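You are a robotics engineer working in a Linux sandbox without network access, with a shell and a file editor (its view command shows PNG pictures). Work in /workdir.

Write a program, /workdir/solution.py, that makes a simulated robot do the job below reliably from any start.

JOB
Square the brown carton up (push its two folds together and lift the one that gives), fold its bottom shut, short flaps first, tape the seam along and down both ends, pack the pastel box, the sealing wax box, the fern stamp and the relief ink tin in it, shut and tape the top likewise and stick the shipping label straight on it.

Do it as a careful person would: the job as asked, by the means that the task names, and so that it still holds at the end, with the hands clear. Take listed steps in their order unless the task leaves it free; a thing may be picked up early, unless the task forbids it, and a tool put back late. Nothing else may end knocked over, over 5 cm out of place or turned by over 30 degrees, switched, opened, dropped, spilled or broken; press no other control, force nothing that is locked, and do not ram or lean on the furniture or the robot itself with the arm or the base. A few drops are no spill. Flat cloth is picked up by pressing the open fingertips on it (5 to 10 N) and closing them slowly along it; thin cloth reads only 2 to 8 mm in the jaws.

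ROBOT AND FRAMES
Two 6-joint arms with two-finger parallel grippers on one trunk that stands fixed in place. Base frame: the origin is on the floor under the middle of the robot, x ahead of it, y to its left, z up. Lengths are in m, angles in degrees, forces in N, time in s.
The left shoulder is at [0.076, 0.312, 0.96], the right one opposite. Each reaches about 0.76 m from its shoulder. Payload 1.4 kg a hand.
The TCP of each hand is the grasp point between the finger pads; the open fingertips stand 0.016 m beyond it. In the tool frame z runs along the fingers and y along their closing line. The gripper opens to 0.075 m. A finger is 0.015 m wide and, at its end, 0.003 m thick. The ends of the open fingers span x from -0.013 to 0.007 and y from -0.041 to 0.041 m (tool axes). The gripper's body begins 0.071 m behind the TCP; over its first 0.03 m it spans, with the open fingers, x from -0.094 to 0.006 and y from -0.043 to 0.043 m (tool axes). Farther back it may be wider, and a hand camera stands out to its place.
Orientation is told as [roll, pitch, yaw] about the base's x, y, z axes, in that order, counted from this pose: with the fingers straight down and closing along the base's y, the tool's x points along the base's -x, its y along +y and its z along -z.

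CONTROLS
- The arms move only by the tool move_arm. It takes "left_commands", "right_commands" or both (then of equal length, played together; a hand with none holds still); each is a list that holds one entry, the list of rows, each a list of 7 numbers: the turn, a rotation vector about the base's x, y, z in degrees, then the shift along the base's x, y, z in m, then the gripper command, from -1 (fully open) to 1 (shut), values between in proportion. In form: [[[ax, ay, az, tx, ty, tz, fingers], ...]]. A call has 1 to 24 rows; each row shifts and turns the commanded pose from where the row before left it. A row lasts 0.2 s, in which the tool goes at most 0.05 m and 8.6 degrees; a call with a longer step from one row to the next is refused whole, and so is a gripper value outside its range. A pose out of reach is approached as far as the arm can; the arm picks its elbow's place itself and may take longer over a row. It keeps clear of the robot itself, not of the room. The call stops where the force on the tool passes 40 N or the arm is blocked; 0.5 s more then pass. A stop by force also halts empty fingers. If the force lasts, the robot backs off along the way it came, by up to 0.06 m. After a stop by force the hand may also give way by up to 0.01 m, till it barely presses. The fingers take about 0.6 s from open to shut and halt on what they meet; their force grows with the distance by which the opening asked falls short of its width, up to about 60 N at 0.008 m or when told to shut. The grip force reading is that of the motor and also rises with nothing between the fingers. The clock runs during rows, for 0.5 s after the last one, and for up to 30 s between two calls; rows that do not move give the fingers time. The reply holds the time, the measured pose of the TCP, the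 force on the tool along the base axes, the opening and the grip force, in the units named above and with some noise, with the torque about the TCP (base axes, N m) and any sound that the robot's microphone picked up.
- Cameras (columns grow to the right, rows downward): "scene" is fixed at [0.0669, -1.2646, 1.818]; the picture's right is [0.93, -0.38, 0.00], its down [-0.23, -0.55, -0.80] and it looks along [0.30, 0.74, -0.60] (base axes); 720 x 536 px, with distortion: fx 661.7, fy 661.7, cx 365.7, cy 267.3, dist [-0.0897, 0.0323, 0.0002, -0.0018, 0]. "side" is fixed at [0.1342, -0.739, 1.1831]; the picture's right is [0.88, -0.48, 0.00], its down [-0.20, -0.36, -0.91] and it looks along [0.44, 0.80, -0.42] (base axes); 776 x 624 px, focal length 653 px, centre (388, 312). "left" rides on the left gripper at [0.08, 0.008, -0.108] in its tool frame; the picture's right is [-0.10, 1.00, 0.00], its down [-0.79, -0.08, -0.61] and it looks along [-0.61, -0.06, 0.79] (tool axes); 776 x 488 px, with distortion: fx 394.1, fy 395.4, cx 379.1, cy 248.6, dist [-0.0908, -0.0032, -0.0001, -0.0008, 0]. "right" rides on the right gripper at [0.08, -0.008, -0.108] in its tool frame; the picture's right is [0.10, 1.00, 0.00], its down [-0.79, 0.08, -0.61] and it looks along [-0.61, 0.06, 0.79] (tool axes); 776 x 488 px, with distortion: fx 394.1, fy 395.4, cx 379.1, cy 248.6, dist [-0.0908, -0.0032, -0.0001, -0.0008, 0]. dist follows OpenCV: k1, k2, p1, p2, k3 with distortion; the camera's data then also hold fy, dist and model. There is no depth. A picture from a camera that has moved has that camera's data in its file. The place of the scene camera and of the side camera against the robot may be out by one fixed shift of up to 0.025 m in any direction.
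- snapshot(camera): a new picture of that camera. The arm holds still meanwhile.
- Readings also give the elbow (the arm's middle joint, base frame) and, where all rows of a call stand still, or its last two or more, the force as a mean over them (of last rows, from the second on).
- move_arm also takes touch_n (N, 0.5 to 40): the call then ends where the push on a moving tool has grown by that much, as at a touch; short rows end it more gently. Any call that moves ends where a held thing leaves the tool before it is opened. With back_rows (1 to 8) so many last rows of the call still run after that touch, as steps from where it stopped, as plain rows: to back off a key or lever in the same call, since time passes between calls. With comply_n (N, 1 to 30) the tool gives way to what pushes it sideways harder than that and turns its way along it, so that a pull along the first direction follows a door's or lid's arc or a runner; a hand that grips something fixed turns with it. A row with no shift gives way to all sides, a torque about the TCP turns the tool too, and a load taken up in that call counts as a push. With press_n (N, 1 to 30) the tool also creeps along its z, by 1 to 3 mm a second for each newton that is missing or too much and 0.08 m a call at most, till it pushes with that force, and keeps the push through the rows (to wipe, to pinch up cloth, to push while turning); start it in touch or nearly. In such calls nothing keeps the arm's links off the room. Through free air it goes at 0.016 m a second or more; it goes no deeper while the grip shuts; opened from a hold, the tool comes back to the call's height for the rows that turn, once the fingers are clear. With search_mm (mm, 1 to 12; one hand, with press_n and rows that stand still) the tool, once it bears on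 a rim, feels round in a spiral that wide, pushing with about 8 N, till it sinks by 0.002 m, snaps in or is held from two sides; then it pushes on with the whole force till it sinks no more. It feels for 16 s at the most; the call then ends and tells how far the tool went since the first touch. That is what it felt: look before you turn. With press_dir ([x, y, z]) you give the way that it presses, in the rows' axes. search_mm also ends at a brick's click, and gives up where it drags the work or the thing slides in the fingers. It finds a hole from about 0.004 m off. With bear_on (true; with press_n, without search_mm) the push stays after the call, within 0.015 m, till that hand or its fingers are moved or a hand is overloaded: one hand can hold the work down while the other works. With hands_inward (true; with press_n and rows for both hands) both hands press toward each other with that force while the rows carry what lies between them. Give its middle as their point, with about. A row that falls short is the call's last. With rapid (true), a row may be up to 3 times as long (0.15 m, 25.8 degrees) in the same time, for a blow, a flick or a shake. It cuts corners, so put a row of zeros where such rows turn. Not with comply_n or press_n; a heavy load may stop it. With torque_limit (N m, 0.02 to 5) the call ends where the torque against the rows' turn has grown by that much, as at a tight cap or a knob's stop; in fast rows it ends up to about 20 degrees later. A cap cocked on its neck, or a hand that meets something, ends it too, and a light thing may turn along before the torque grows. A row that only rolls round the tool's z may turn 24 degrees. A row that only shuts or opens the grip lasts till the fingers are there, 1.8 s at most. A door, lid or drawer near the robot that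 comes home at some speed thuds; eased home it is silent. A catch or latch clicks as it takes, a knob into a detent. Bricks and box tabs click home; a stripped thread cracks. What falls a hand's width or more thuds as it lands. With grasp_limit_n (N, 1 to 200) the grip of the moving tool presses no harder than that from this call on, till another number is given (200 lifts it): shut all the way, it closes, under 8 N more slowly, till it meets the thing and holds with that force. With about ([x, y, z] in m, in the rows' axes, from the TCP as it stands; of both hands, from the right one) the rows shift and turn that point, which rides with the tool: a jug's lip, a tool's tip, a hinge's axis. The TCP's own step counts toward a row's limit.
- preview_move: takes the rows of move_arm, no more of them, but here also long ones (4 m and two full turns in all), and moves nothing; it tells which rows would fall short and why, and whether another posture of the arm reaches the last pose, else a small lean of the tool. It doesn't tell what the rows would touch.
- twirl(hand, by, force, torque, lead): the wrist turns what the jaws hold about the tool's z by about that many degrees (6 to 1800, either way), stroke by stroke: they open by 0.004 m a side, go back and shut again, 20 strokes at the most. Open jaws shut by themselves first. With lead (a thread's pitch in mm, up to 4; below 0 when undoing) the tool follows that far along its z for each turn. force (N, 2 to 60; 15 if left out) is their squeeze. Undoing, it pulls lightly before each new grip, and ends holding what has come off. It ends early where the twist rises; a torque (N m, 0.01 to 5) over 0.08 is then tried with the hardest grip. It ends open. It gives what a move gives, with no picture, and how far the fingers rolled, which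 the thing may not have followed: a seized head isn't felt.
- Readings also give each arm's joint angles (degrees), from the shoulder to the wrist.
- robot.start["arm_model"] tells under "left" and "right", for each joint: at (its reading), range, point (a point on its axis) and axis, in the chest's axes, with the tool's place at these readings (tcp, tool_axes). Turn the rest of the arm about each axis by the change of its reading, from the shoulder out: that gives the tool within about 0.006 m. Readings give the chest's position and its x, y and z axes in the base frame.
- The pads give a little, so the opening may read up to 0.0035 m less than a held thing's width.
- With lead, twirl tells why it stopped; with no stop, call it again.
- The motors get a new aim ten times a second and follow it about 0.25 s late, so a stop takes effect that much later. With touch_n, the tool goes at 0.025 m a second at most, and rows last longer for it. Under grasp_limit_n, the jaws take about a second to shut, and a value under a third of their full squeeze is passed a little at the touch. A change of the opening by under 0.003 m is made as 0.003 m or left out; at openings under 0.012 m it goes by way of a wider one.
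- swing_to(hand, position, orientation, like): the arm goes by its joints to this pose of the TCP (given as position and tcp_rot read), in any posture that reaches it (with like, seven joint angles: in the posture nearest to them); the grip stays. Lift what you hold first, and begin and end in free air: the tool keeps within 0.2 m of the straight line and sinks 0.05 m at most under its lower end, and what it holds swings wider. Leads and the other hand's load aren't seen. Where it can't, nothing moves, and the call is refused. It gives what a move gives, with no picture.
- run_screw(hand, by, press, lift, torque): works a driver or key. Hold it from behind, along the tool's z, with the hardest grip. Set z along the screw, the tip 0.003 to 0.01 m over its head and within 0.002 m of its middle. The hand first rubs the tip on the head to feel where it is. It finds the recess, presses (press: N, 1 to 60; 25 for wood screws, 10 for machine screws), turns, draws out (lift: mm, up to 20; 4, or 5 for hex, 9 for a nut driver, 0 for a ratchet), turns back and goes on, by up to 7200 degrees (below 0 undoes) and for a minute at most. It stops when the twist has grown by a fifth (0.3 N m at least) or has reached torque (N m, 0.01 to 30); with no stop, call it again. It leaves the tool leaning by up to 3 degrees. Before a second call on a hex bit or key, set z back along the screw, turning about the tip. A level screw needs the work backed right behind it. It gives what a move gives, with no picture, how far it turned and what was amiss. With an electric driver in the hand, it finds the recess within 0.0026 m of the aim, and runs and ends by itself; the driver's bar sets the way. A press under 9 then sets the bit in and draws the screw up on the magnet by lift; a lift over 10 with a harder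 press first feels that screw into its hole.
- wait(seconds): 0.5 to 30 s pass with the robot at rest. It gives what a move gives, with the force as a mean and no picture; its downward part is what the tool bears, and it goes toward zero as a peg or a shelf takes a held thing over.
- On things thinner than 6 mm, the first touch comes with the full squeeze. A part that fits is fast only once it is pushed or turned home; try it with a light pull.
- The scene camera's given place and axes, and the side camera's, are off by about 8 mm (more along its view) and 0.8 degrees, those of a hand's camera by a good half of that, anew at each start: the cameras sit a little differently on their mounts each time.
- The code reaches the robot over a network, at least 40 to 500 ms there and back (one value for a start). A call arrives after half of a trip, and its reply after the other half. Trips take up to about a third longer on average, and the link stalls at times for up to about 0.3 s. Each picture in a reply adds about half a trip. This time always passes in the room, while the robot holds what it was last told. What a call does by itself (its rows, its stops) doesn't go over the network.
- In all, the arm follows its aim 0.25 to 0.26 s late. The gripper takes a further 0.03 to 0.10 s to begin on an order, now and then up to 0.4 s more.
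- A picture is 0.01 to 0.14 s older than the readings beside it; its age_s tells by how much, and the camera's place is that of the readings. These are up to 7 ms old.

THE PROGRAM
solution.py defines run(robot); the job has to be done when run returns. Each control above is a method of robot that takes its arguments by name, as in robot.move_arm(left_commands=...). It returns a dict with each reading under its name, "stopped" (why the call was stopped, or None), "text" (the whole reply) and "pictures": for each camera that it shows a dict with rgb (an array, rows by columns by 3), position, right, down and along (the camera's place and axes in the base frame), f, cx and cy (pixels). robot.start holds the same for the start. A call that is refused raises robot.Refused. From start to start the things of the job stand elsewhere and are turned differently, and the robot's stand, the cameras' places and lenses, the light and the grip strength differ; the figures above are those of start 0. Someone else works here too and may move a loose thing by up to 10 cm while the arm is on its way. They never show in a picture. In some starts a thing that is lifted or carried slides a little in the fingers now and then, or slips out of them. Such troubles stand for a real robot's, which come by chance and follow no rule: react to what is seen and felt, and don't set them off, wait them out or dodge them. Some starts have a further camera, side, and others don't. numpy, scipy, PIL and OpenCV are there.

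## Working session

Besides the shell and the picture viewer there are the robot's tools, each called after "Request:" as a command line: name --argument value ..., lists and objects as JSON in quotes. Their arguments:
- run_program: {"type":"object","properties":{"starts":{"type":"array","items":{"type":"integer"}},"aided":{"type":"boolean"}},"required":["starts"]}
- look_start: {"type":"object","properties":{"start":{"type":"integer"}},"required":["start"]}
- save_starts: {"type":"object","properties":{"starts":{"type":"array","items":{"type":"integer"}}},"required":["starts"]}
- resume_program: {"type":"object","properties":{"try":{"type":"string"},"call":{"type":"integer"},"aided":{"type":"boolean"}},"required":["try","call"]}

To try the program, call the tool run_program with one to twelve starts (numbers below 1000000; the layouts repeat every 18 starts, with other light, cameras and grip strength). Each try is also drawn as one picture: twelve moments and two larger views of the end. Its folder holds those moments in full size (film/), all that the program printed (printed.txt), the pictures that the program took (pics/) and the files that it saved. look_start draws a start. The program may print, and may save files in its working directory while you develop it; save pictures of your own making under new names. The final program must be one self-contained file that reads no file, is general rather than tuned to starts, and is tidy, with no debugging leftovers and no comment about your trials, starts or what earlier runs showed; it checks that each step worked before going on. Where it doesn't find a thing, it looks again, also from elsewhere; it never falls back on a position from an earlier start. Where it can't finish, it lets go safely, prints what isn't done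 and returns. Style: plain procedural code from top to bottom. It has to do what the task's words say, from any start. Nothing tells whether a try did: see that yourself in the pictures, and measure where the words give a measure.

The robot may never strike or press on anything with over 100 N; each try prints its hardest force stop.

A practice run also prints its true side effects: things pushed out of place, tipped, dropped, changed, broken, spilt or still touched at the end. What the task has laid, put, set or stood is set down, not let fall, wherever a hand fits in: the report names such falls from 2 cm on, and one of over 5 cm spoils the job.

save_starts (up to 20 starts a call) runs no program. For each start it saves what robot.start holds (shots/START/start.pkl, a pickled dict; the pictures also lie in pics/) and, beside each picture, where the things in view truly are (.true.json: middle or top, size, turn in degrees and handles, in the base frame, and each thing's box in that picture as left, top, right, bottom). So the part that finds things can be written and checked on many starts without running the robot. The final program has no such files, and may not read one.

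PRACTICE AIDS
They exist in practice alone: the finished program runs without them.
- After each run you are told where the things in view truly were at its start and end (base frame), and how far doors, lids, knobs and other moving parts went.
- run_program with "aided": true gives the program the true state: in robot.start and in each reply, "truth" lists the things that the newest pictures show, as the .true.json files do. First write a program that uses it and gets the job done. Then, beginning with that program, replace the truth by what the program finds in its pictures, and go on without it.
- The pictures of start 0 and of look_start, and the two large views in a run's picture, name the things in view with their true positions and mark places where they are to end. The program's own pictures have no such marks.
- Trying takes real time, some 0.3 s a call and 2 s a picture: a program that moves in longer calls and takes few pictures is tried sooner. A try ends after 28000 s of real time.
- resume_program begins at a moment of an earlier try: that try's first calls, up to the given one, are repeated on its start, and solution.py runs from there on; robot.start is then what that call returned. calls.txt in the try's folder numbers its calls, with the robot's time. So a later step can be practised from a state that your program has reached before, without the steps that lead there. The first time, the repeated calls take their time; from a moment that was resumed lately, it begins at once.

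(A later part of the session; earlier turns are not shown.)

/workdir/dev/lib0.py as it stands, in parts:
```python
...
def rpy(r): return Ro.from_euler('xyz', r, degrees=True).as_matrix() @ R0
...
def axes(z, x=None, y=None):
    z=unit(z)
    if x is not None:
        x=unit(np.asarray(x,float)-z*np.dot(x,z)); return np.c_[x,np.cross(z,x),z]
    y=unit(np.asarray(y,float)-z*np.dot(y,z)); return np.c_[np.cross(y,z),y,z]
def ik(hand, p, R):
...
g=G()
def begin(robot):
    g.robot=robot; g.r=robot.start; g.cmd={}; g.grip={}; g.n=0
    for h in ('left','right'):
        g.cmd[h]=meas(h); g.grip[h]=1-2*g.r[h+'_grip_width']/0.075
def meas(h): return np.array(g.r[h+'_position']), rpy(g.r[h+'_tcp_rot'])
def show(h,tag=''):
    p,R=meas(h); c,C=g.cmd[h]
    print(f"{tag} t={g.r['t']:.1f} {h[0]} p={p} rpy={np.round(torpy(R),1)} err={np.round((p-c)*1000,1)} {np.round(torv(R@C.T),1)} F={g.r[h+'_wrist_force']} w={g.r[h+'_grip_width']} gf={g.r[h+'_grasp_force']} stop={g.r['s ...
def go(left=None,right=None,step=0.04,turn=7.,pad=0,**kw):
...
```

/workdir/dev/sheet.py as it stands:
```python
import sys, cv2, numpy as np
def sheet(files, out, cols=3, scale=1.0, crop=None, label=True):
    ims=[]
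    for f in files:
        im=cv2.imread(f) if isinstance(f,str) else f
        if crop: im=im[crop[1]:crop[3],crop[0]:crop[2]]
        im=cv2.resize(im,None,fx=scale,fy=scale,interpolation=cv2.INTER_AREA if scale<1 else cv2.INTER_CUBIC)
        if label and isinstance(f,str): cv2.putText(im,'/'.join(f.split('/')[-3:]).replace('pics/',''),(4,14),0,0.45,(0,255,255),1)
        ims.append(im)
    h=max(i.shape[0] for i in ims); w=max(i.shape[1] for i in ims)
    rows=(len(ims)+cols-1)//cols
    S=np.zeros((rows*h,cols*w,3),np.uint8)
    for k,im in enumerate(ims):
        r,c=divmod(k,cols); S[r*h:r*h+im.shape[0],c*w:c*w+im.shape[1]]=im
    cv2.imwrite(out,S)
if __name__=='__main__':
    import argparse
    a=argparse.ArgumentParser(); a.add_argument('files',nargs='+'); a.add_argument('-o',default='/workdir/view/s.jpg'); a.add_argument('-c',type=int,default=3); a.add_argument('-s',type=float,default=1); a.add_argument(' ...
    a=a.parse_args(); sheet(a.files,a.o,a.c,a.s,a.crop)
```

```bash
cd /workdir; ls runs/002_start0 runs/002_start0/pics runs/002_start0/film; grep -v "^{'name" runs/002_start0/printed.txt | cut -c1-330; cat runs/002_start0/calls.txt | cut -c1-200 | head -20; python3 dev/sheet.py runs/002_start0/pics/*right.png -c 3 -s 0.85 -o view/b.jpg
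```

```text
runs/002_start0:
calls.txt
film
film.png
out.pkl
pics
printed.txt
solution.py

runs/002_start0/film:
00_0s.png
01_0s.png
02_5s.png
03_5s.png
04_10s.png
05_10s.png
06_17s.png
07_17s.png
08_22s.png
09_22s.png
10_25s.png
11_25s.png

runs/002_start0/pics:
000_left.json
000_left.png
000_right.json
000_right.png
000_scene.json
000_scene.png
000_side.json
000_side.png
007_right.json
007_right.png
010_right.json
010_right.png
012_right.json
012_right.png
015_right.json
015_right.png
017_right.json
017_right.png
020_right.json
020_right.png
/workdir/runs/002_start0 ['.link', 'solution.py', 'printed.txt', 'pics'] 3.13.15 (main, Aug  5 2026, 12:25:43) [GCC 15.3.0] ['Refused', 'start']
dict_keys(['stopped', 'text', 't', 'left_position', 'left_tcp_rot', 'left_wrist_force', 'left_ft_torque', 'left_grip_width', 'left_grasp_force', 'left_joint angles', 'left_elbow', 'right_position', 'right_tcp_rot', 'right_wrist_force', 'right_ft_torque', 'right_grip_width', 'right_grasp_force', 'right_joint angles', 'right_elbow
 t=2.7 r p=[ 0.3243 -0.4001  0.951 ] rpy=[-0.2  0.7 -0.1] err=[-5.7 -0.1  1. ] [-0.2  0.7 -0.1] F=[-3.6, 2.1, -1.1] w=0.075 gf=0.1 stop=None
t: 2.7
left_position: [0.2454, 0.4828, 0.989]
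left_tcp_rot: [0.3, -0.1, 0.2]
left_wrist_force: [0.4, -0.5, 0.4]
left_ft_torque: [0.02, 0.02, -0.01]
left_grip_width: 0.075
left_grasp_force: 0.0
left_joint angles: [-38.5, 4.4, 0.0, 98.0, 77.4, 90.1, -38.3]
left_elbow: [0.092, 0.325, 1.223]
right_position: [0.3243, -0.4001, 0.951]
right_tcp_rot: [-0.2, 0.7, -0.1]
right_wrist_force: [-3.6, 2.1, -1.1]
right_ft_torque: [-0.02, 0.05, -0.06]
right_grip_width: 0.075
right_grasp_force: 0.1
right_joint angles: [-17.8, 12.2, 0.0, 97.8, 70.6, 90.4, -17.7]
right_elbow: [0.1318, -0.323, 1.218]
right joints allow a turn about the tool's z of: [140.0, -100.0]
chest position: [0.0001, -0.0001, 0.9601]
chest axes: [[1.0, 0.0, 0.0], [0.0, 1.0, 0.0], [0.0, 0.0, 1.0]]
['stopped', 'text', 't', 'left_position', 'left_tcp_rot', 'left_wrist_force', 'left_ft_torque', 'left_grip_width', 'left_grasp_force', 'left_joint angles', 'left_elbow', 'right_position', 'right_tcp_rot', 'right_wrist_force', 'right_ft_torque', 'right_grip_width', 'right_grasp_force', 'right_joint angles', 'right_elbow', "right 
 t=3.9 r p=[ 0.3244 -0.4001  0.951 ] rpy=[-0.2  0.7 -0.1] err=[-5.6 -0.1  1. ] [-0.2  0.7 -0.1] F=[-1.7, 1.4, -1.2] w=0.075 gf=0.0 stop=None
 t=5.1 r p=[ 0.3245 -0.4002  0.9511] rpy=[-0.2  0.7 -0.1] err=[-5.5 -0.2  1.1] [-0.2  0.7 -0.1] F=[-2.5, 0.3, -0.5] w=0.075 gf=0.1 stop=None
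 t=6.3 r p=[ 0.3245 -0.4002  0.9511] rpy=[-0.2  0.6 -0.1] err=[-5.5 -0.2  1.1] [-0.2  0.6 -0.1] F=[-2.8, 2.0, -1.2] w=0.075 gf=0.0 stop=None
(array([-22.821 ,  39.2979,  69.8998,  70.8023,  90.    , -22.821 ]), np.float64(0.060687833838991456))
 t=8.1 r p=[ 0.4184 -0.4695  0.9018] rpy=[-0.6 -0.2  0. ] err=[-1.6  0.5  1.8] [-0.6 -0.2 -0. ] F=[-6.9, 3.6, -2.5] w=0.075 gf=0.0 stop=None
[-22.6, 38.4, 0.0, 71.0, 70.3, 90.5, -22.7] 2.2893784046173096
['stopped', 'text', 'taken', 'truth', 'pictures'] 5.06096076965332
(array([-19.1969,  75.857 ,  13.7608, 109.3516,  96.4572, -18.117 ]), np.float64(-0.021109579107540855))
 t=10.2 r p=[ 0.4367 -0.4703  0.8927] rpy=[0.  8.9 0.1] err=[-13.3  -0.3  12.7] [  0.  -11.1   0.1] F=[-6.2, 1.8, -0.7] w=0.075 gf=0.2 stop=None
[-20.9, 54.9, 0.0, 46.2, 87.2, 93.2, -20.7] 1.989736557006836
['stopped', 'text', 'taken', 'truth', 'pictures'] 5.417881727218628
(array([-24.8152,  74.9986,  13.7608,  91.2406,  90.    ,  15.1848]), np.float64(-0.02617458938618633))
 t=13.4 r p=[ 0.5037 -0.4972  0.8617] rpy=[ -0.3  -8.7 -39.3] err=[-16.3   2.8   1.7] [-5.8 -6.5  0.7] F=[6.1, -2.3, 1.0] w=0.075 gf=0.0 stop=None
[-24.4, 56.5, 0.0, 47.1, 68.0, 92.5, 14.7] 3.461843729019165
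['stopped', 'text', 'taken', 'truth', 'pictures'] 6.6810524463653564
(array([ -7.6955,  41.7692,  78.3462,  55.2284, 104.2748,  71.7211]), np.float64(0.07980177679184763))
 t=16.6 r p=[ 0.4881 -0.3597  0.8435] rpy=[  0.  -24.4 -79.8] err=[-11.9   0.3   3.5] [-9.3 -1.6  0.2] F=[6.0, 0.4, 0.4] w=0.075 gf=0.0 stop=None
[-4.3, 36.8, 0.0, 86.6, 50.1, 113.6, 74.2] 3.9988715648651123
['stopped', 'text', 'taken', 'truth', 'pictures'] 8.448023557662964
(array([-27.0741,  76.402 ,  13.7608,  79.4952,  79.0754, -46.0825]), np.float64(-0.015073197596291221))
 t=21.3 r p=[ 0.5333 -0.5492  0.8517] rpy=[ -0.9 -24.7  19.9] err=[-16.7   0.8  11.7] [ 2.5 -9.4 -0.4] F=[-9.4, 6.2, -1.0] w=0.075 gf=0.0 stop=None
[-30.0, 56.4, 0.0, 50.6, 55.8, 71.9, -47.0] 6.5676000118255615
['stopped', 'text', 'taken', 'truth', 'pictures'] 9.908786535263062
(array([-15.6215,  78.5141,  13.7608,  97.3628,  92.6801, -15.3955]), np.float64(-0.08231001222608036))
 t=23.9 r p=[ 0.5321 -0.4987  0.8365] rpy=[ 3.2 -9.8  9.5] err=[-27.9 -38.7 -13.5] [  4.8 -19.5   9.4] F=[1.8, 0.1, -1.6] w=0.075 gf=0.1 stop=None
[-22.8, 74.0, 0.0, 18.7, 80.6, 82.1, -32.1] 2.972912073135376
['stopped', 'text', 'taken', 'truth', 'pictures'] 5.732423782348633
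taken
1 2.7 s move_arm
2 3.9 s move_arm
3 5.1 s move_arm
4 6.3 s move_arm
5 8.1 s move_arm
6 8.6 s snapshot
7 10.2 s move_arm
8 10.8 s snapshot
9 13.4 s move_arm
10 13.9 s snapshot
11 16.6 s move_arm
12 17.1 s snapshot
13 21.3 s move_arm
14 21.8 s snapshot
15 23.9 s move_arm
16 24.4 s snapshot
```

View /workdir/view/b.jpg

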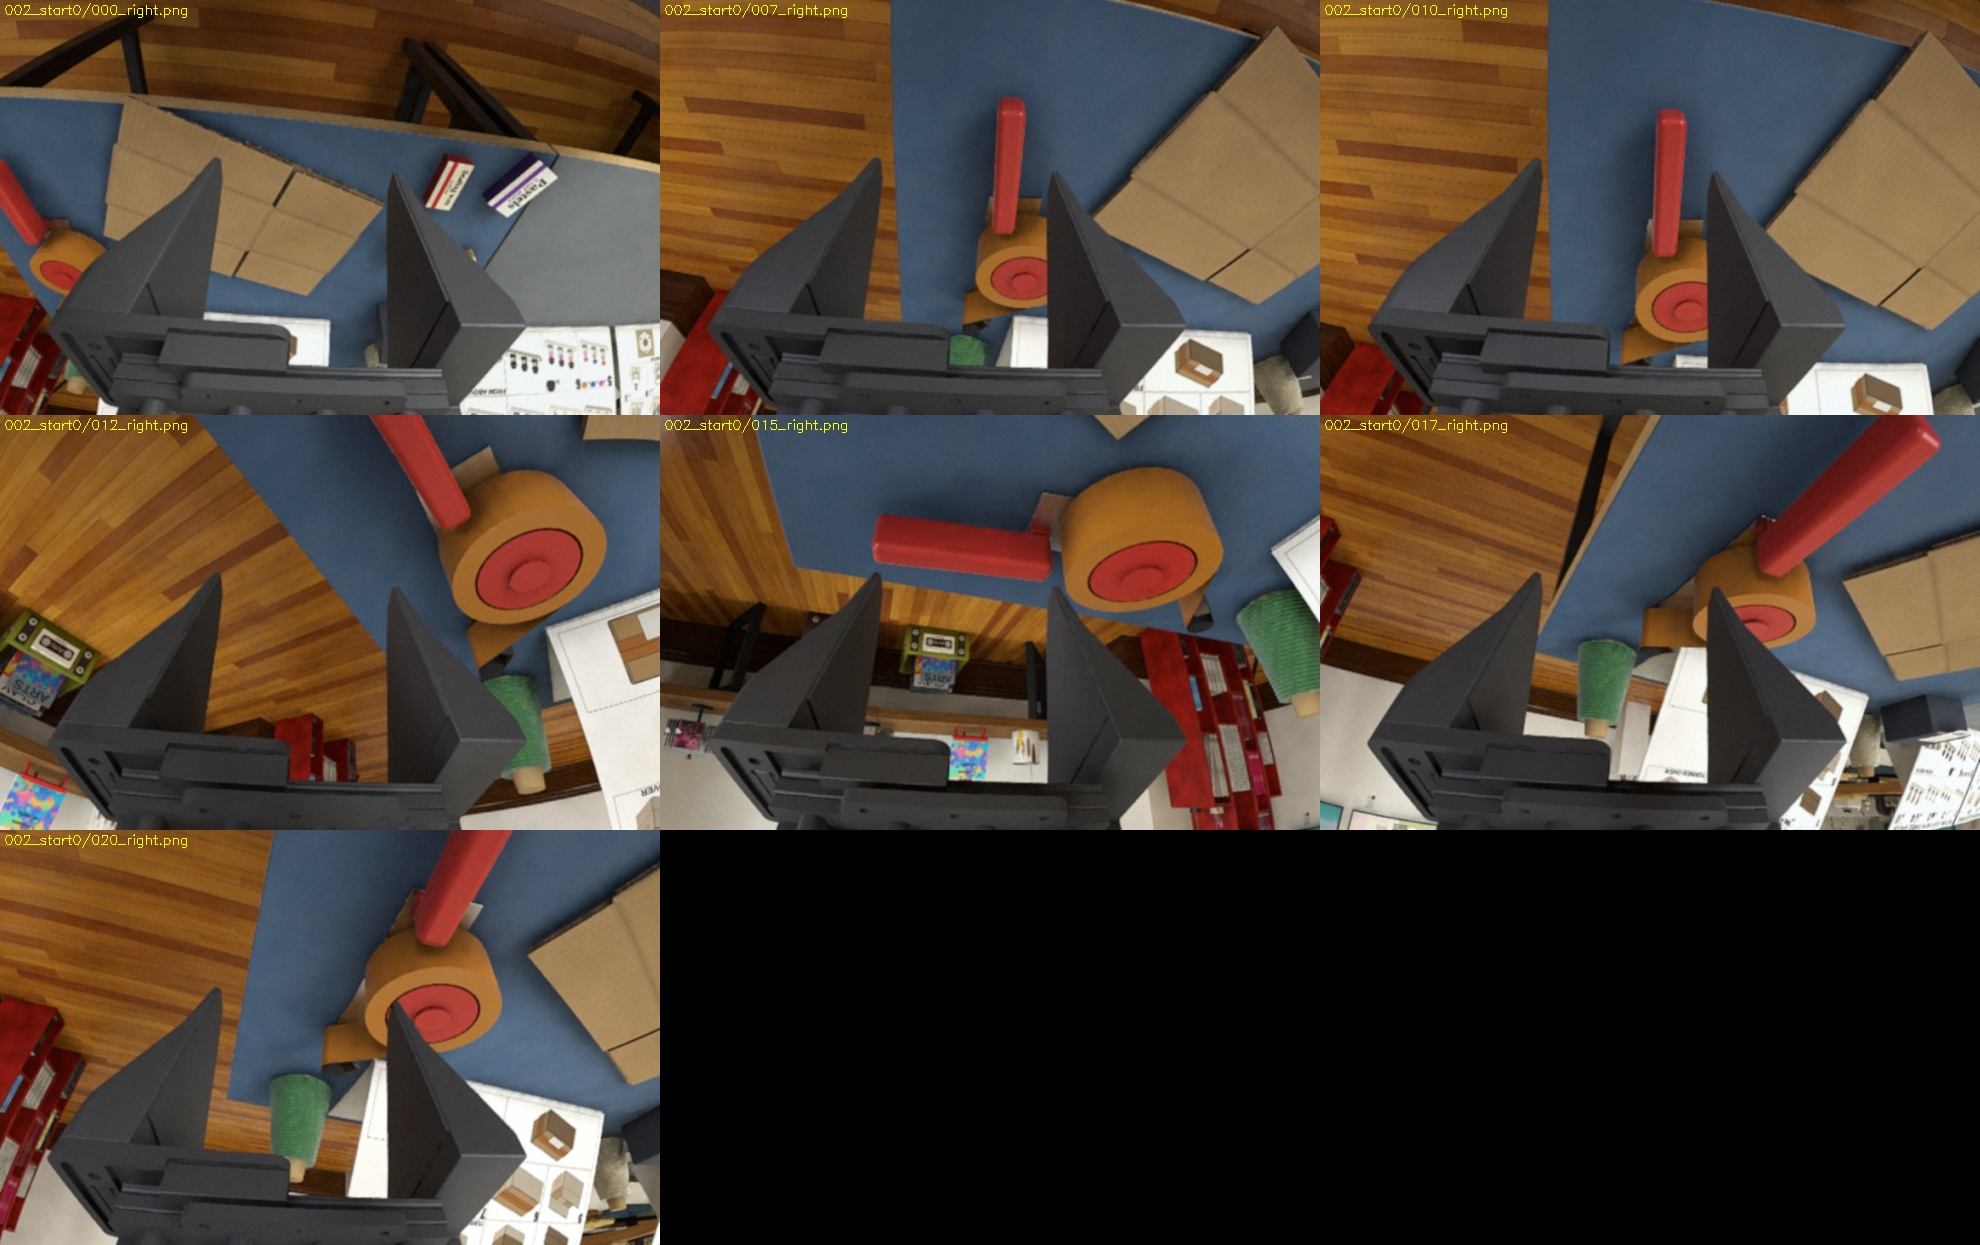

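```bash
cd /workdir; python3 - <<'E'
import cv2,sys
sys.path.insert(0,'dev')
from sheet import sheet
C=[('shots/6/pics/000_scene.png',(280,370,600,536)),('shots/10/pics/000_scene.png',(330,390,650,536)),('shots/0/pics/000_side.png',(490,400,776,600)),('shots/9/pics/000_side.png',(320,400,680,600)),('shots/8/pics/000_scene.png',(0,320,200,536)),('shots/9/pics/000_scene.png',(170,150,340,270))]
ims=[]
for f,b in C:
    im=cv2.imread(f)[b[1]:b[3],b[0]:b[2]]; s=min(900/im.shape[1],520/im.shape[0]); ims.append(cv2.resize(im,None,fx=s,fy=s,interpolation=cv2.INTER_CUBIC))
sheet(ims,'view/b.jpg',2)
E
```

```text
(no output)
```

View /workdir/view/b.jpg

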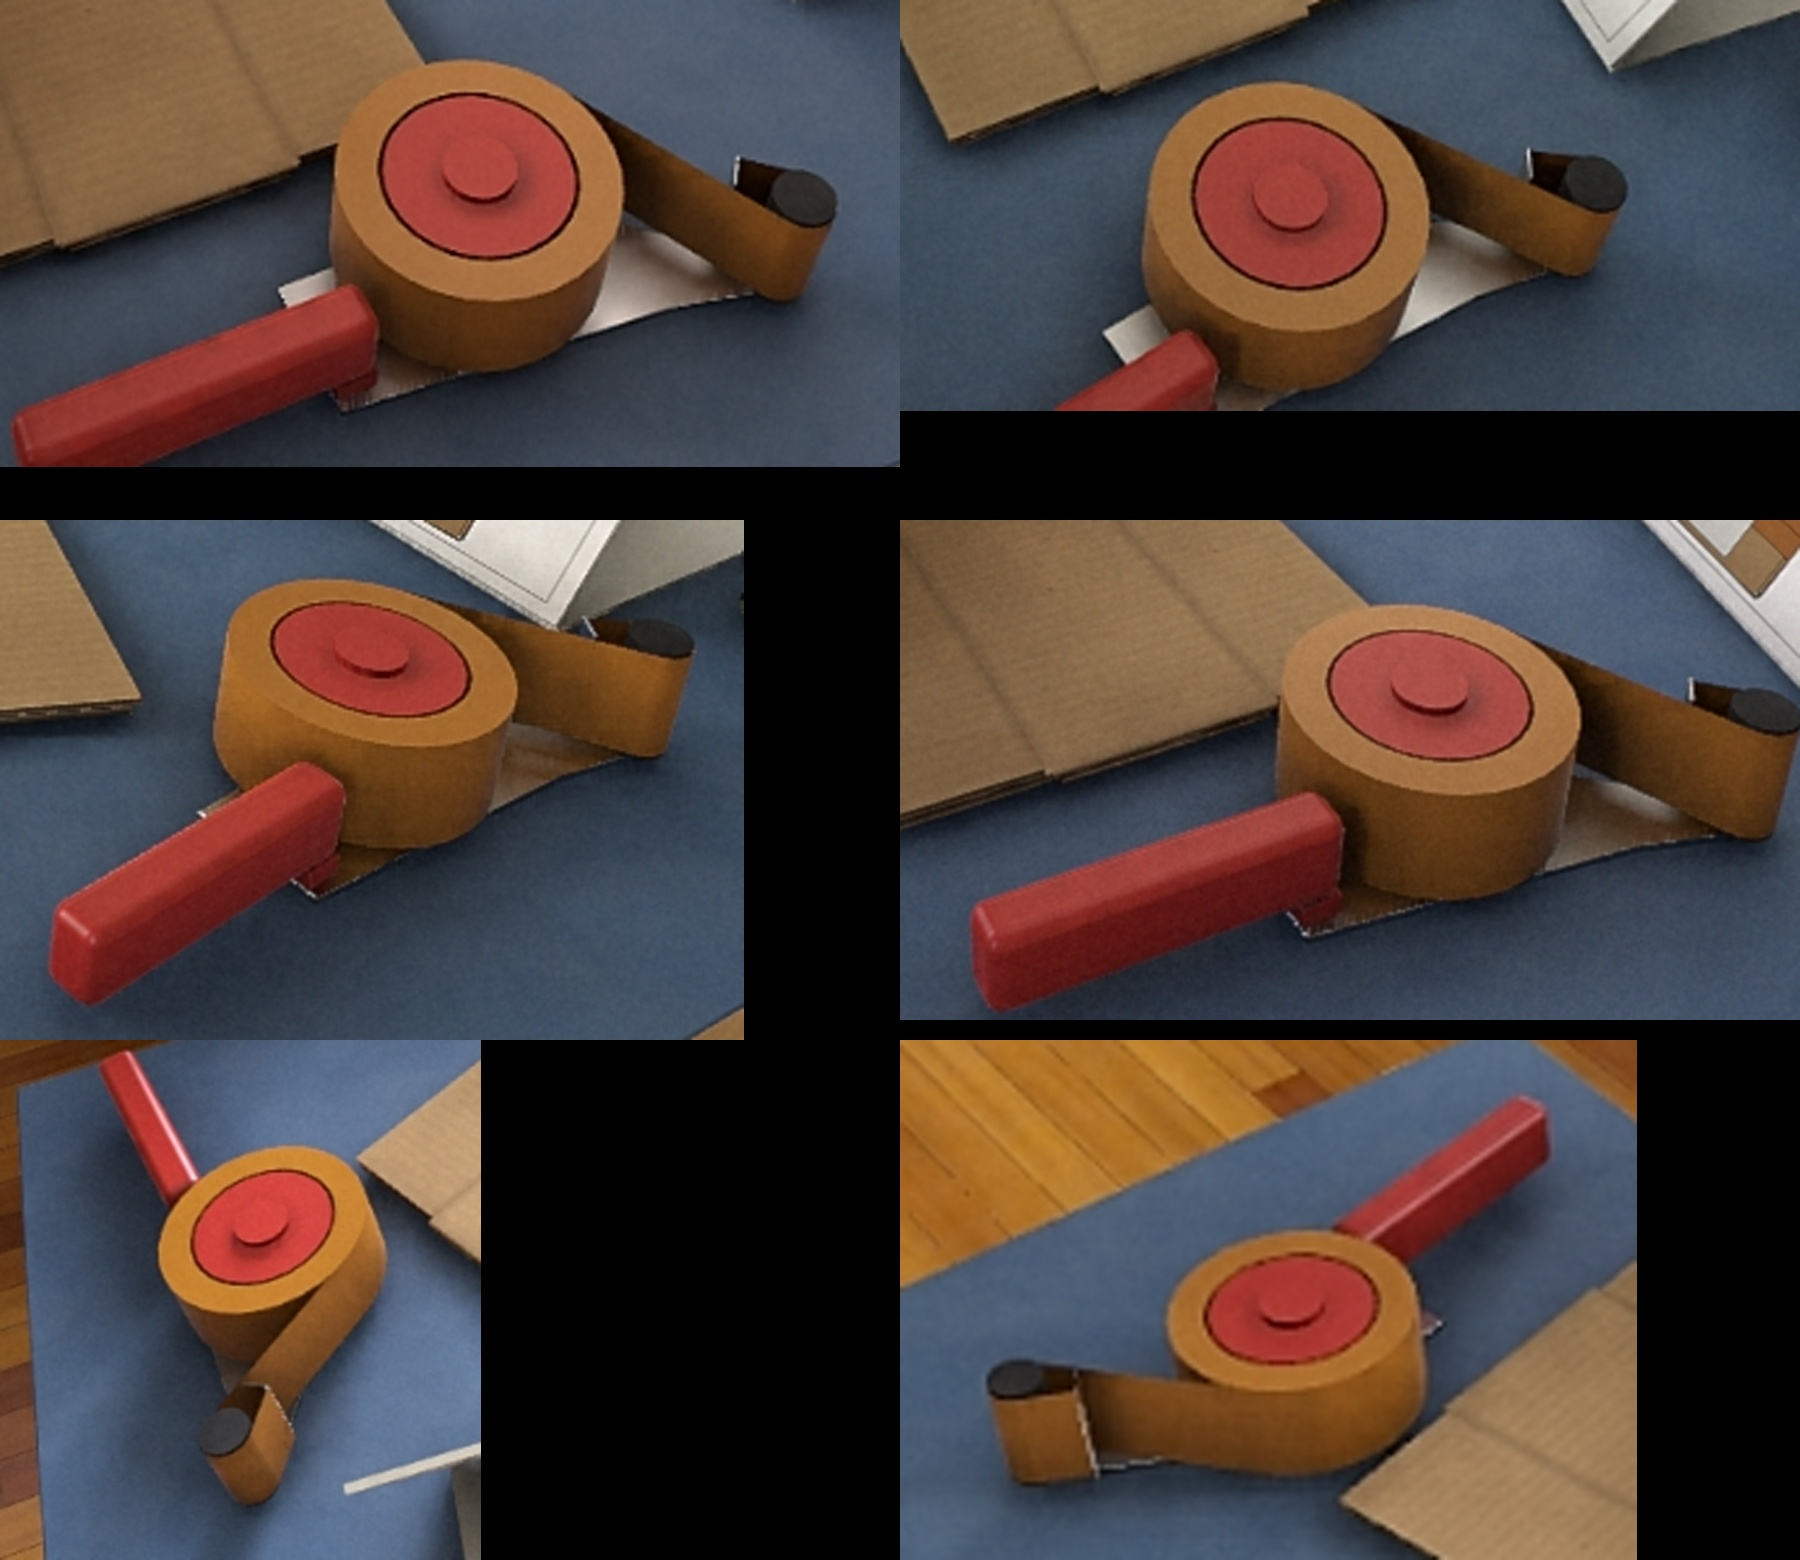

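```bash
cd /workdir; cat > dev/cam.py <<'E'
import numpy as np, cv2
def project(pic, P):
    d=np.asarray(P,float)-pic['position']
    z=d@pic['along']; x=(d@pic['right'])/z; y=(d@pic['down'])/z
    k1,k2,p1,p2,k3=pic.get('dist',np.zeros(5)); r2=np.minimum(x*x+y*y,2.2)
    s=1+r2*(k1+r2*(k2+r2*k3))
    u=x*s+2*p1*x*y+p2*(r2+2*x*x); v=y*s+p1*(r2+2*y*y)+2*p2*x*y
    return np.stack([pic['cx']+pic['f']*u, pic['cy']+pic.get('fy',pic['f'])*v],-1)
def ortho(pic, c, yaw, size, z, res=0.0005):
    a=np.radians(yaw); ex=np.array([np.cos(a),np.sin(a),0]); ey=np.array([-np.sin(a),np.cos(a),0])
    u=np.arange(-size[0]/2,size[0]/2,res); v=np.arange(size[1]/2,-size[1]/2,-res)
    P=np.array([c[0],c[1],z])+u[None,:,None]*ex+v[:,None,None]*ey
    m=project(pic,P).astype(np.float32)
    return cv2.remap(pic['rgb'],m[...,0],m[...,1],cv2.INTER_CUBIC)
def grid(im,size,res,step=0.02):
    im=np.ascontiguousarray(im)
    for x in np.arange(-np.floor(size[0]/2/step)*step,size[0]/2,step):
        X=int((x+size[0]/2)/res); cv2.line(im,(X,0),(X,im.shape[0]),(0,255,0) if abs(x)<1e-6 else (90,90,90),1); cv2.putText(im,f'{x*100:.0f}',(X+2,12),0,0.4,(255,255,0))
    for y in np.arange(-np.floor(size[1]/2/step)*step,size[1]/2,step):
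        Y=int((size[1]/2-y)/res); cv2.line(im,(0,Y),(im.shape[1],Y),(0,255,0) if abs(y)<1e-6 else (90,90,90),1); cv2.putText(im,f'{y*100:.0f}',(2,Y-2),0,0.4,(255,255,0))
    return im
E
python3 - <<'E'
import sys,pickle,cv2; sys.path.insert(0,'dev')
from cam import *; from sheet import sheet
ims=[]
for s,c,cen,yaw in ((0,'side',(0.587,-0.409),7),(0,'scene',(0.587,-0.409),7),(2,'scene',(0.55,-0.55),0),(6,'scene',(0.45,-0.45),0)):
    d=pickle.load(open(f'shots/{s}/start.pkl','rb'))
    ims.append(grid(ortho(d['pictures'][c],cen,yaw,(0.44,0.26),0.773),(0.44,0.26),0.0005)[...,::-1])
sheet(ims,'view/b.jpg',2)
E
```

```text
(no output)
```

View /workdir/view/b.jpg

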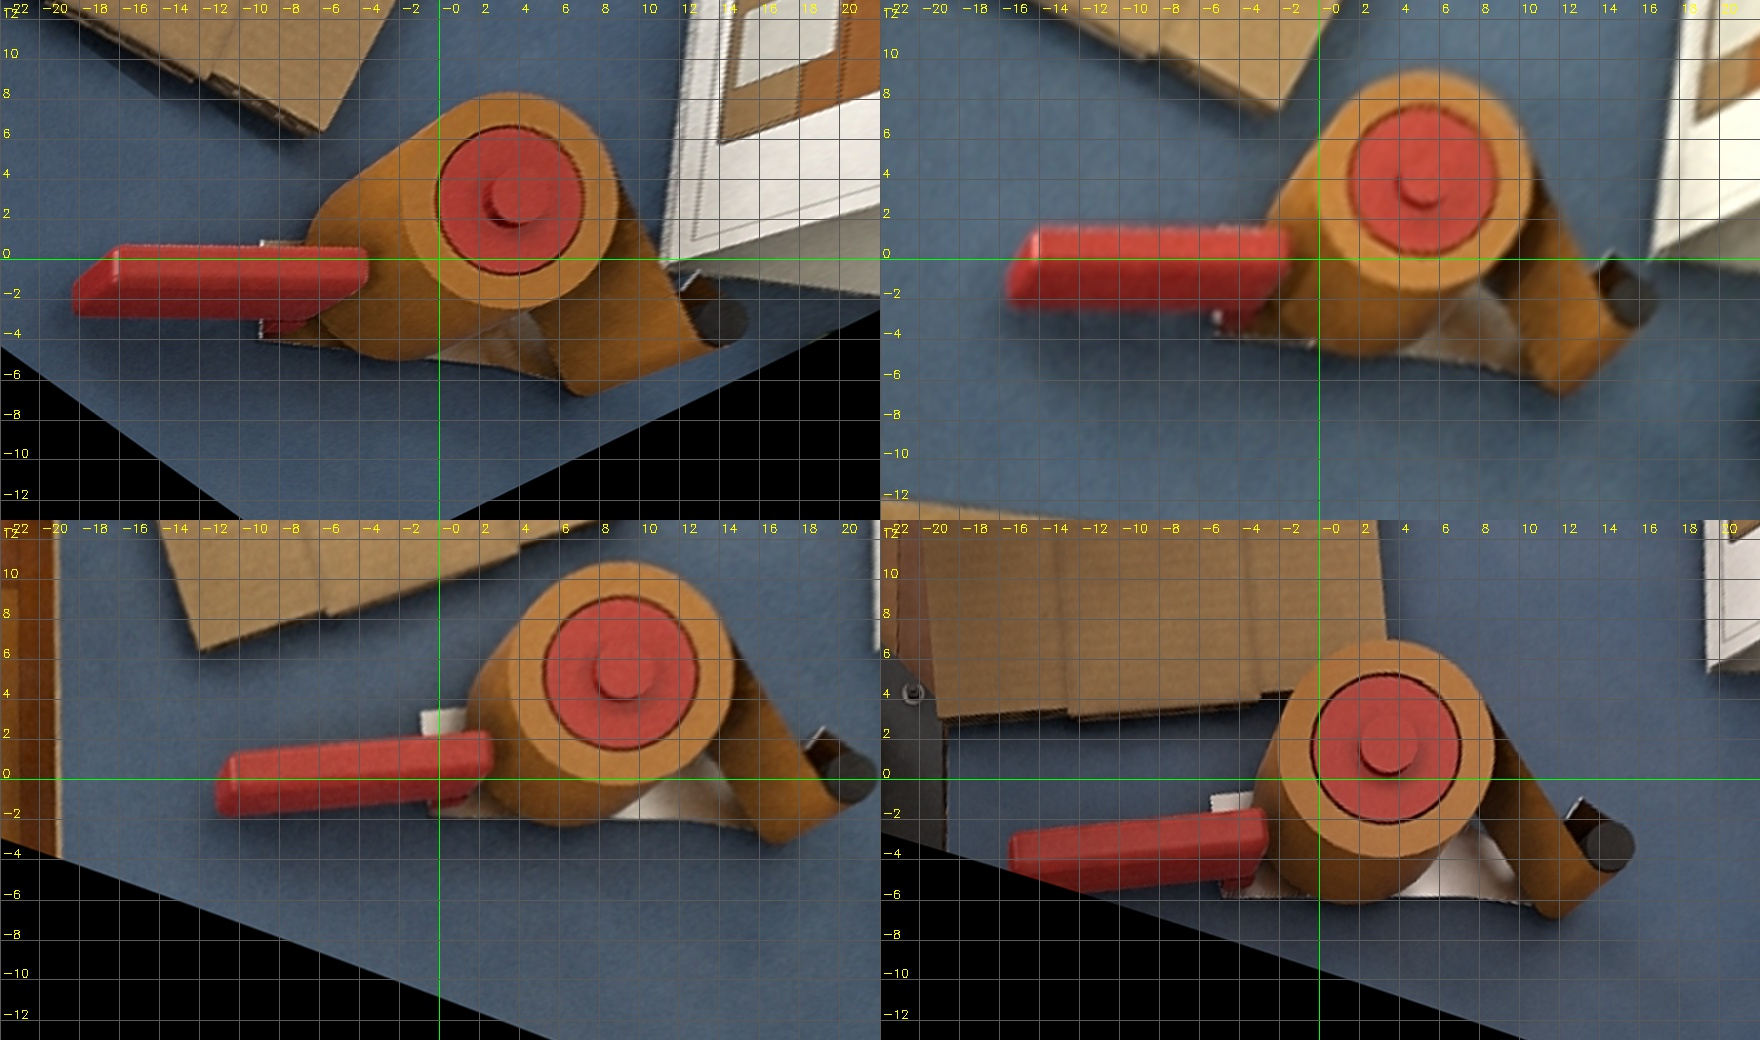

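```bash
cd /workdir
cat > dev/e2.py <<'E'
def T(name):
    for t in g.r.get('truth',[]):
        if t['name']==name: g.seen[name]=t
    return g.seen.get(name)
def angles():
    s=' '.join(f"{''.join(w[0] for w in t['name'].split()[2:])}={t['now']:.0f}" for t in g.r.get('truth',[]) if 'now' in t)
    c=T('brown carton'); print('    ',s,c['centre'],c['yaw'],c['tilt'])
def snap(*cams):
    for c in cams:
        s=g.robot.snapshot(camera=c); g.r={**g.r,'truth':s['truth']}
def settle(h,p,R,n=1):
    for k in range(n):
        m,M=meas(h); go(**{h:(g.cmd[h][0]+p-m, R@M.T@g.cmd[h][1])})
Z=np.array([0,0,1.])
def tip(p,R): return np.array(p)-0.016*R[:,2]
def exp_carton():
    c=T('brown carton'); a=np.radians(c['yaw']); u=np.array([np.cos(a),np.sin(a),0]); v=np.cross(Z,u); o=np.array(c['centre']); o[2]=0.72
    A=o-0.105*u; B=o+0.105*u; C=o+0.245*u
    RL=axes(-Z*np.cos(np.radians(45))+u*np.sin(np.radians(45)),x=-u)
    RR=axes(-Z-0.7*u+0.3*v,y=-u)
    pl=tip(A-0.02*u,RL); pr=tip(C+0.025*u,RR)
    print(ik('left',pl,RL),ik('right',pr,RR))
    go(left=(pl+0.12*Z,RL,-0.5),right=(pr+0.12*Z,RR,1)); show('left'); show('right')
    go(left=(pl+0.025*Z,RL),right=(pr+0.025*Z,RR),step=0.025); show('left'); show('right')
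    snap('scene','left','right')
    go(left=(pl-0.01*Z,RL),right=(pr-0.008*Z,RR),step=0.007); show('left'); show('right')
    go(left=(pl-0.01*Z+0.02*u,RL),right=(pr-0.004*Z-0.025*u,RR),step=0.005); show('left'); show('right'); angles()
    snap('scene','side')
    for th,inn in ((2,0.008),(6,0.012),(12,0.014),(25,0.014),(45,0.012),(70,0.01),(90,0.005),(105,0.005)):
        t=np.radians(th); P=B+(0.135*np.cos(t)-inn)*u+(0.135*np.sin(t)-0.005)*Z
        go(right=(tip(P,RR),RR),step=0.008); show('left'); show('right'); angles()
        if th in (12,45,105): snap('scene')
    snap('side')
    go(right=(tip(P+0.09*u,RR),RR),step=0.015); angles()
    g.r=g.robot.wait(seconds=3); angles()
    go(left=(pl+0.02*Z-0.06*u,RL)); angles(); snap('scene','side')
def exp_gun():
    go(right=([0.33,-0.42,0.93],rpy([0,0,0]))); snap('right')
    c=T('red tape gun'); print(c); a=np.radians(c['yaw']); gx=np.array([np.cos(a),np.sin(a),0]); gy=np.cross(Z,gx); H=np.array(c['handles'][0])
    al=np.radians(55); R=axes(gx*np.cos(al)-Z*np.sin(al),y=gy); p=H+0.02*gx-0.003*Z
    go(right=(p-0.07*R[:,2],R)); settle('right',p-0.07*R[:,2],R); show('right'); snap('right')
    go(right=(p,R),step=0.015); settle('right',p,R); show('right'); snap('right','scene')
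    go(right=(None,None,1),pad=4); show('right')
    go(right=(p+0.12*Z,R),step=0.02); show('right'); snap('right','scene'); print(T('red tape gun'))
    Gm=np.c_[gx,gy,Z]; Rrel=Gm.T@R
    roller=H+0.235*gx-0.032*gy; prel=Gm.T@(p-roller)
    def gun(P,phi):
        f=np.radians(phi); x=np.array([np.cos(f),0,-np.sin(f)]); y=np.array([np.sin(f),0,np.cos(f)]); M=np.c_[x,y,np.cross(x,y)]
        return np.array(P)+M@prel, M@Rrel
    P=np.array([0.58,-0.42,0.72+0.0125])
    go(right=(np.array([0.36,-0.45,1.0]),R))
    for phi,dz in ((20,0.18),(60,0.1)):
        print(ik('right',*gun(P+dz*Z,phi))); go(right=gun(P+dz*Z,phi)); show('right')
    snap('right','scene','side'); print(T('red tape gun'))
    for dz in (0.04,0.02,0.0,-0.02,-0.04):
        go(right=gun(P+dz*Z,60),step=0.01); show('right')
    snap('right','scene','side'); print(T('red tape gun'))
    for dx in (0.03,0.06,0.09,0.12):
        go(right=gun(P-0.04*Z-[dx,0,0],60),step=0.01); show('right')
    snap('right','scene','side')
    for dz in (0,0.04,0.08):
        go(right=gun(P+dz*Z-[0.14,0,0],60),step=0.01); show('right')
    snap('right','scene','side')
def run(robot):
    begin(robot); g.seen={}
    t0=time.time()
    if abs(robot.start['left_position'][0]-0.3722)<0.002: exp_carton()
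    else: exp_gun()
    print('real',t0,time.time())
E
cat dev/lib0.py dev/e2.py > solution.py
```

```text
(no output)
```

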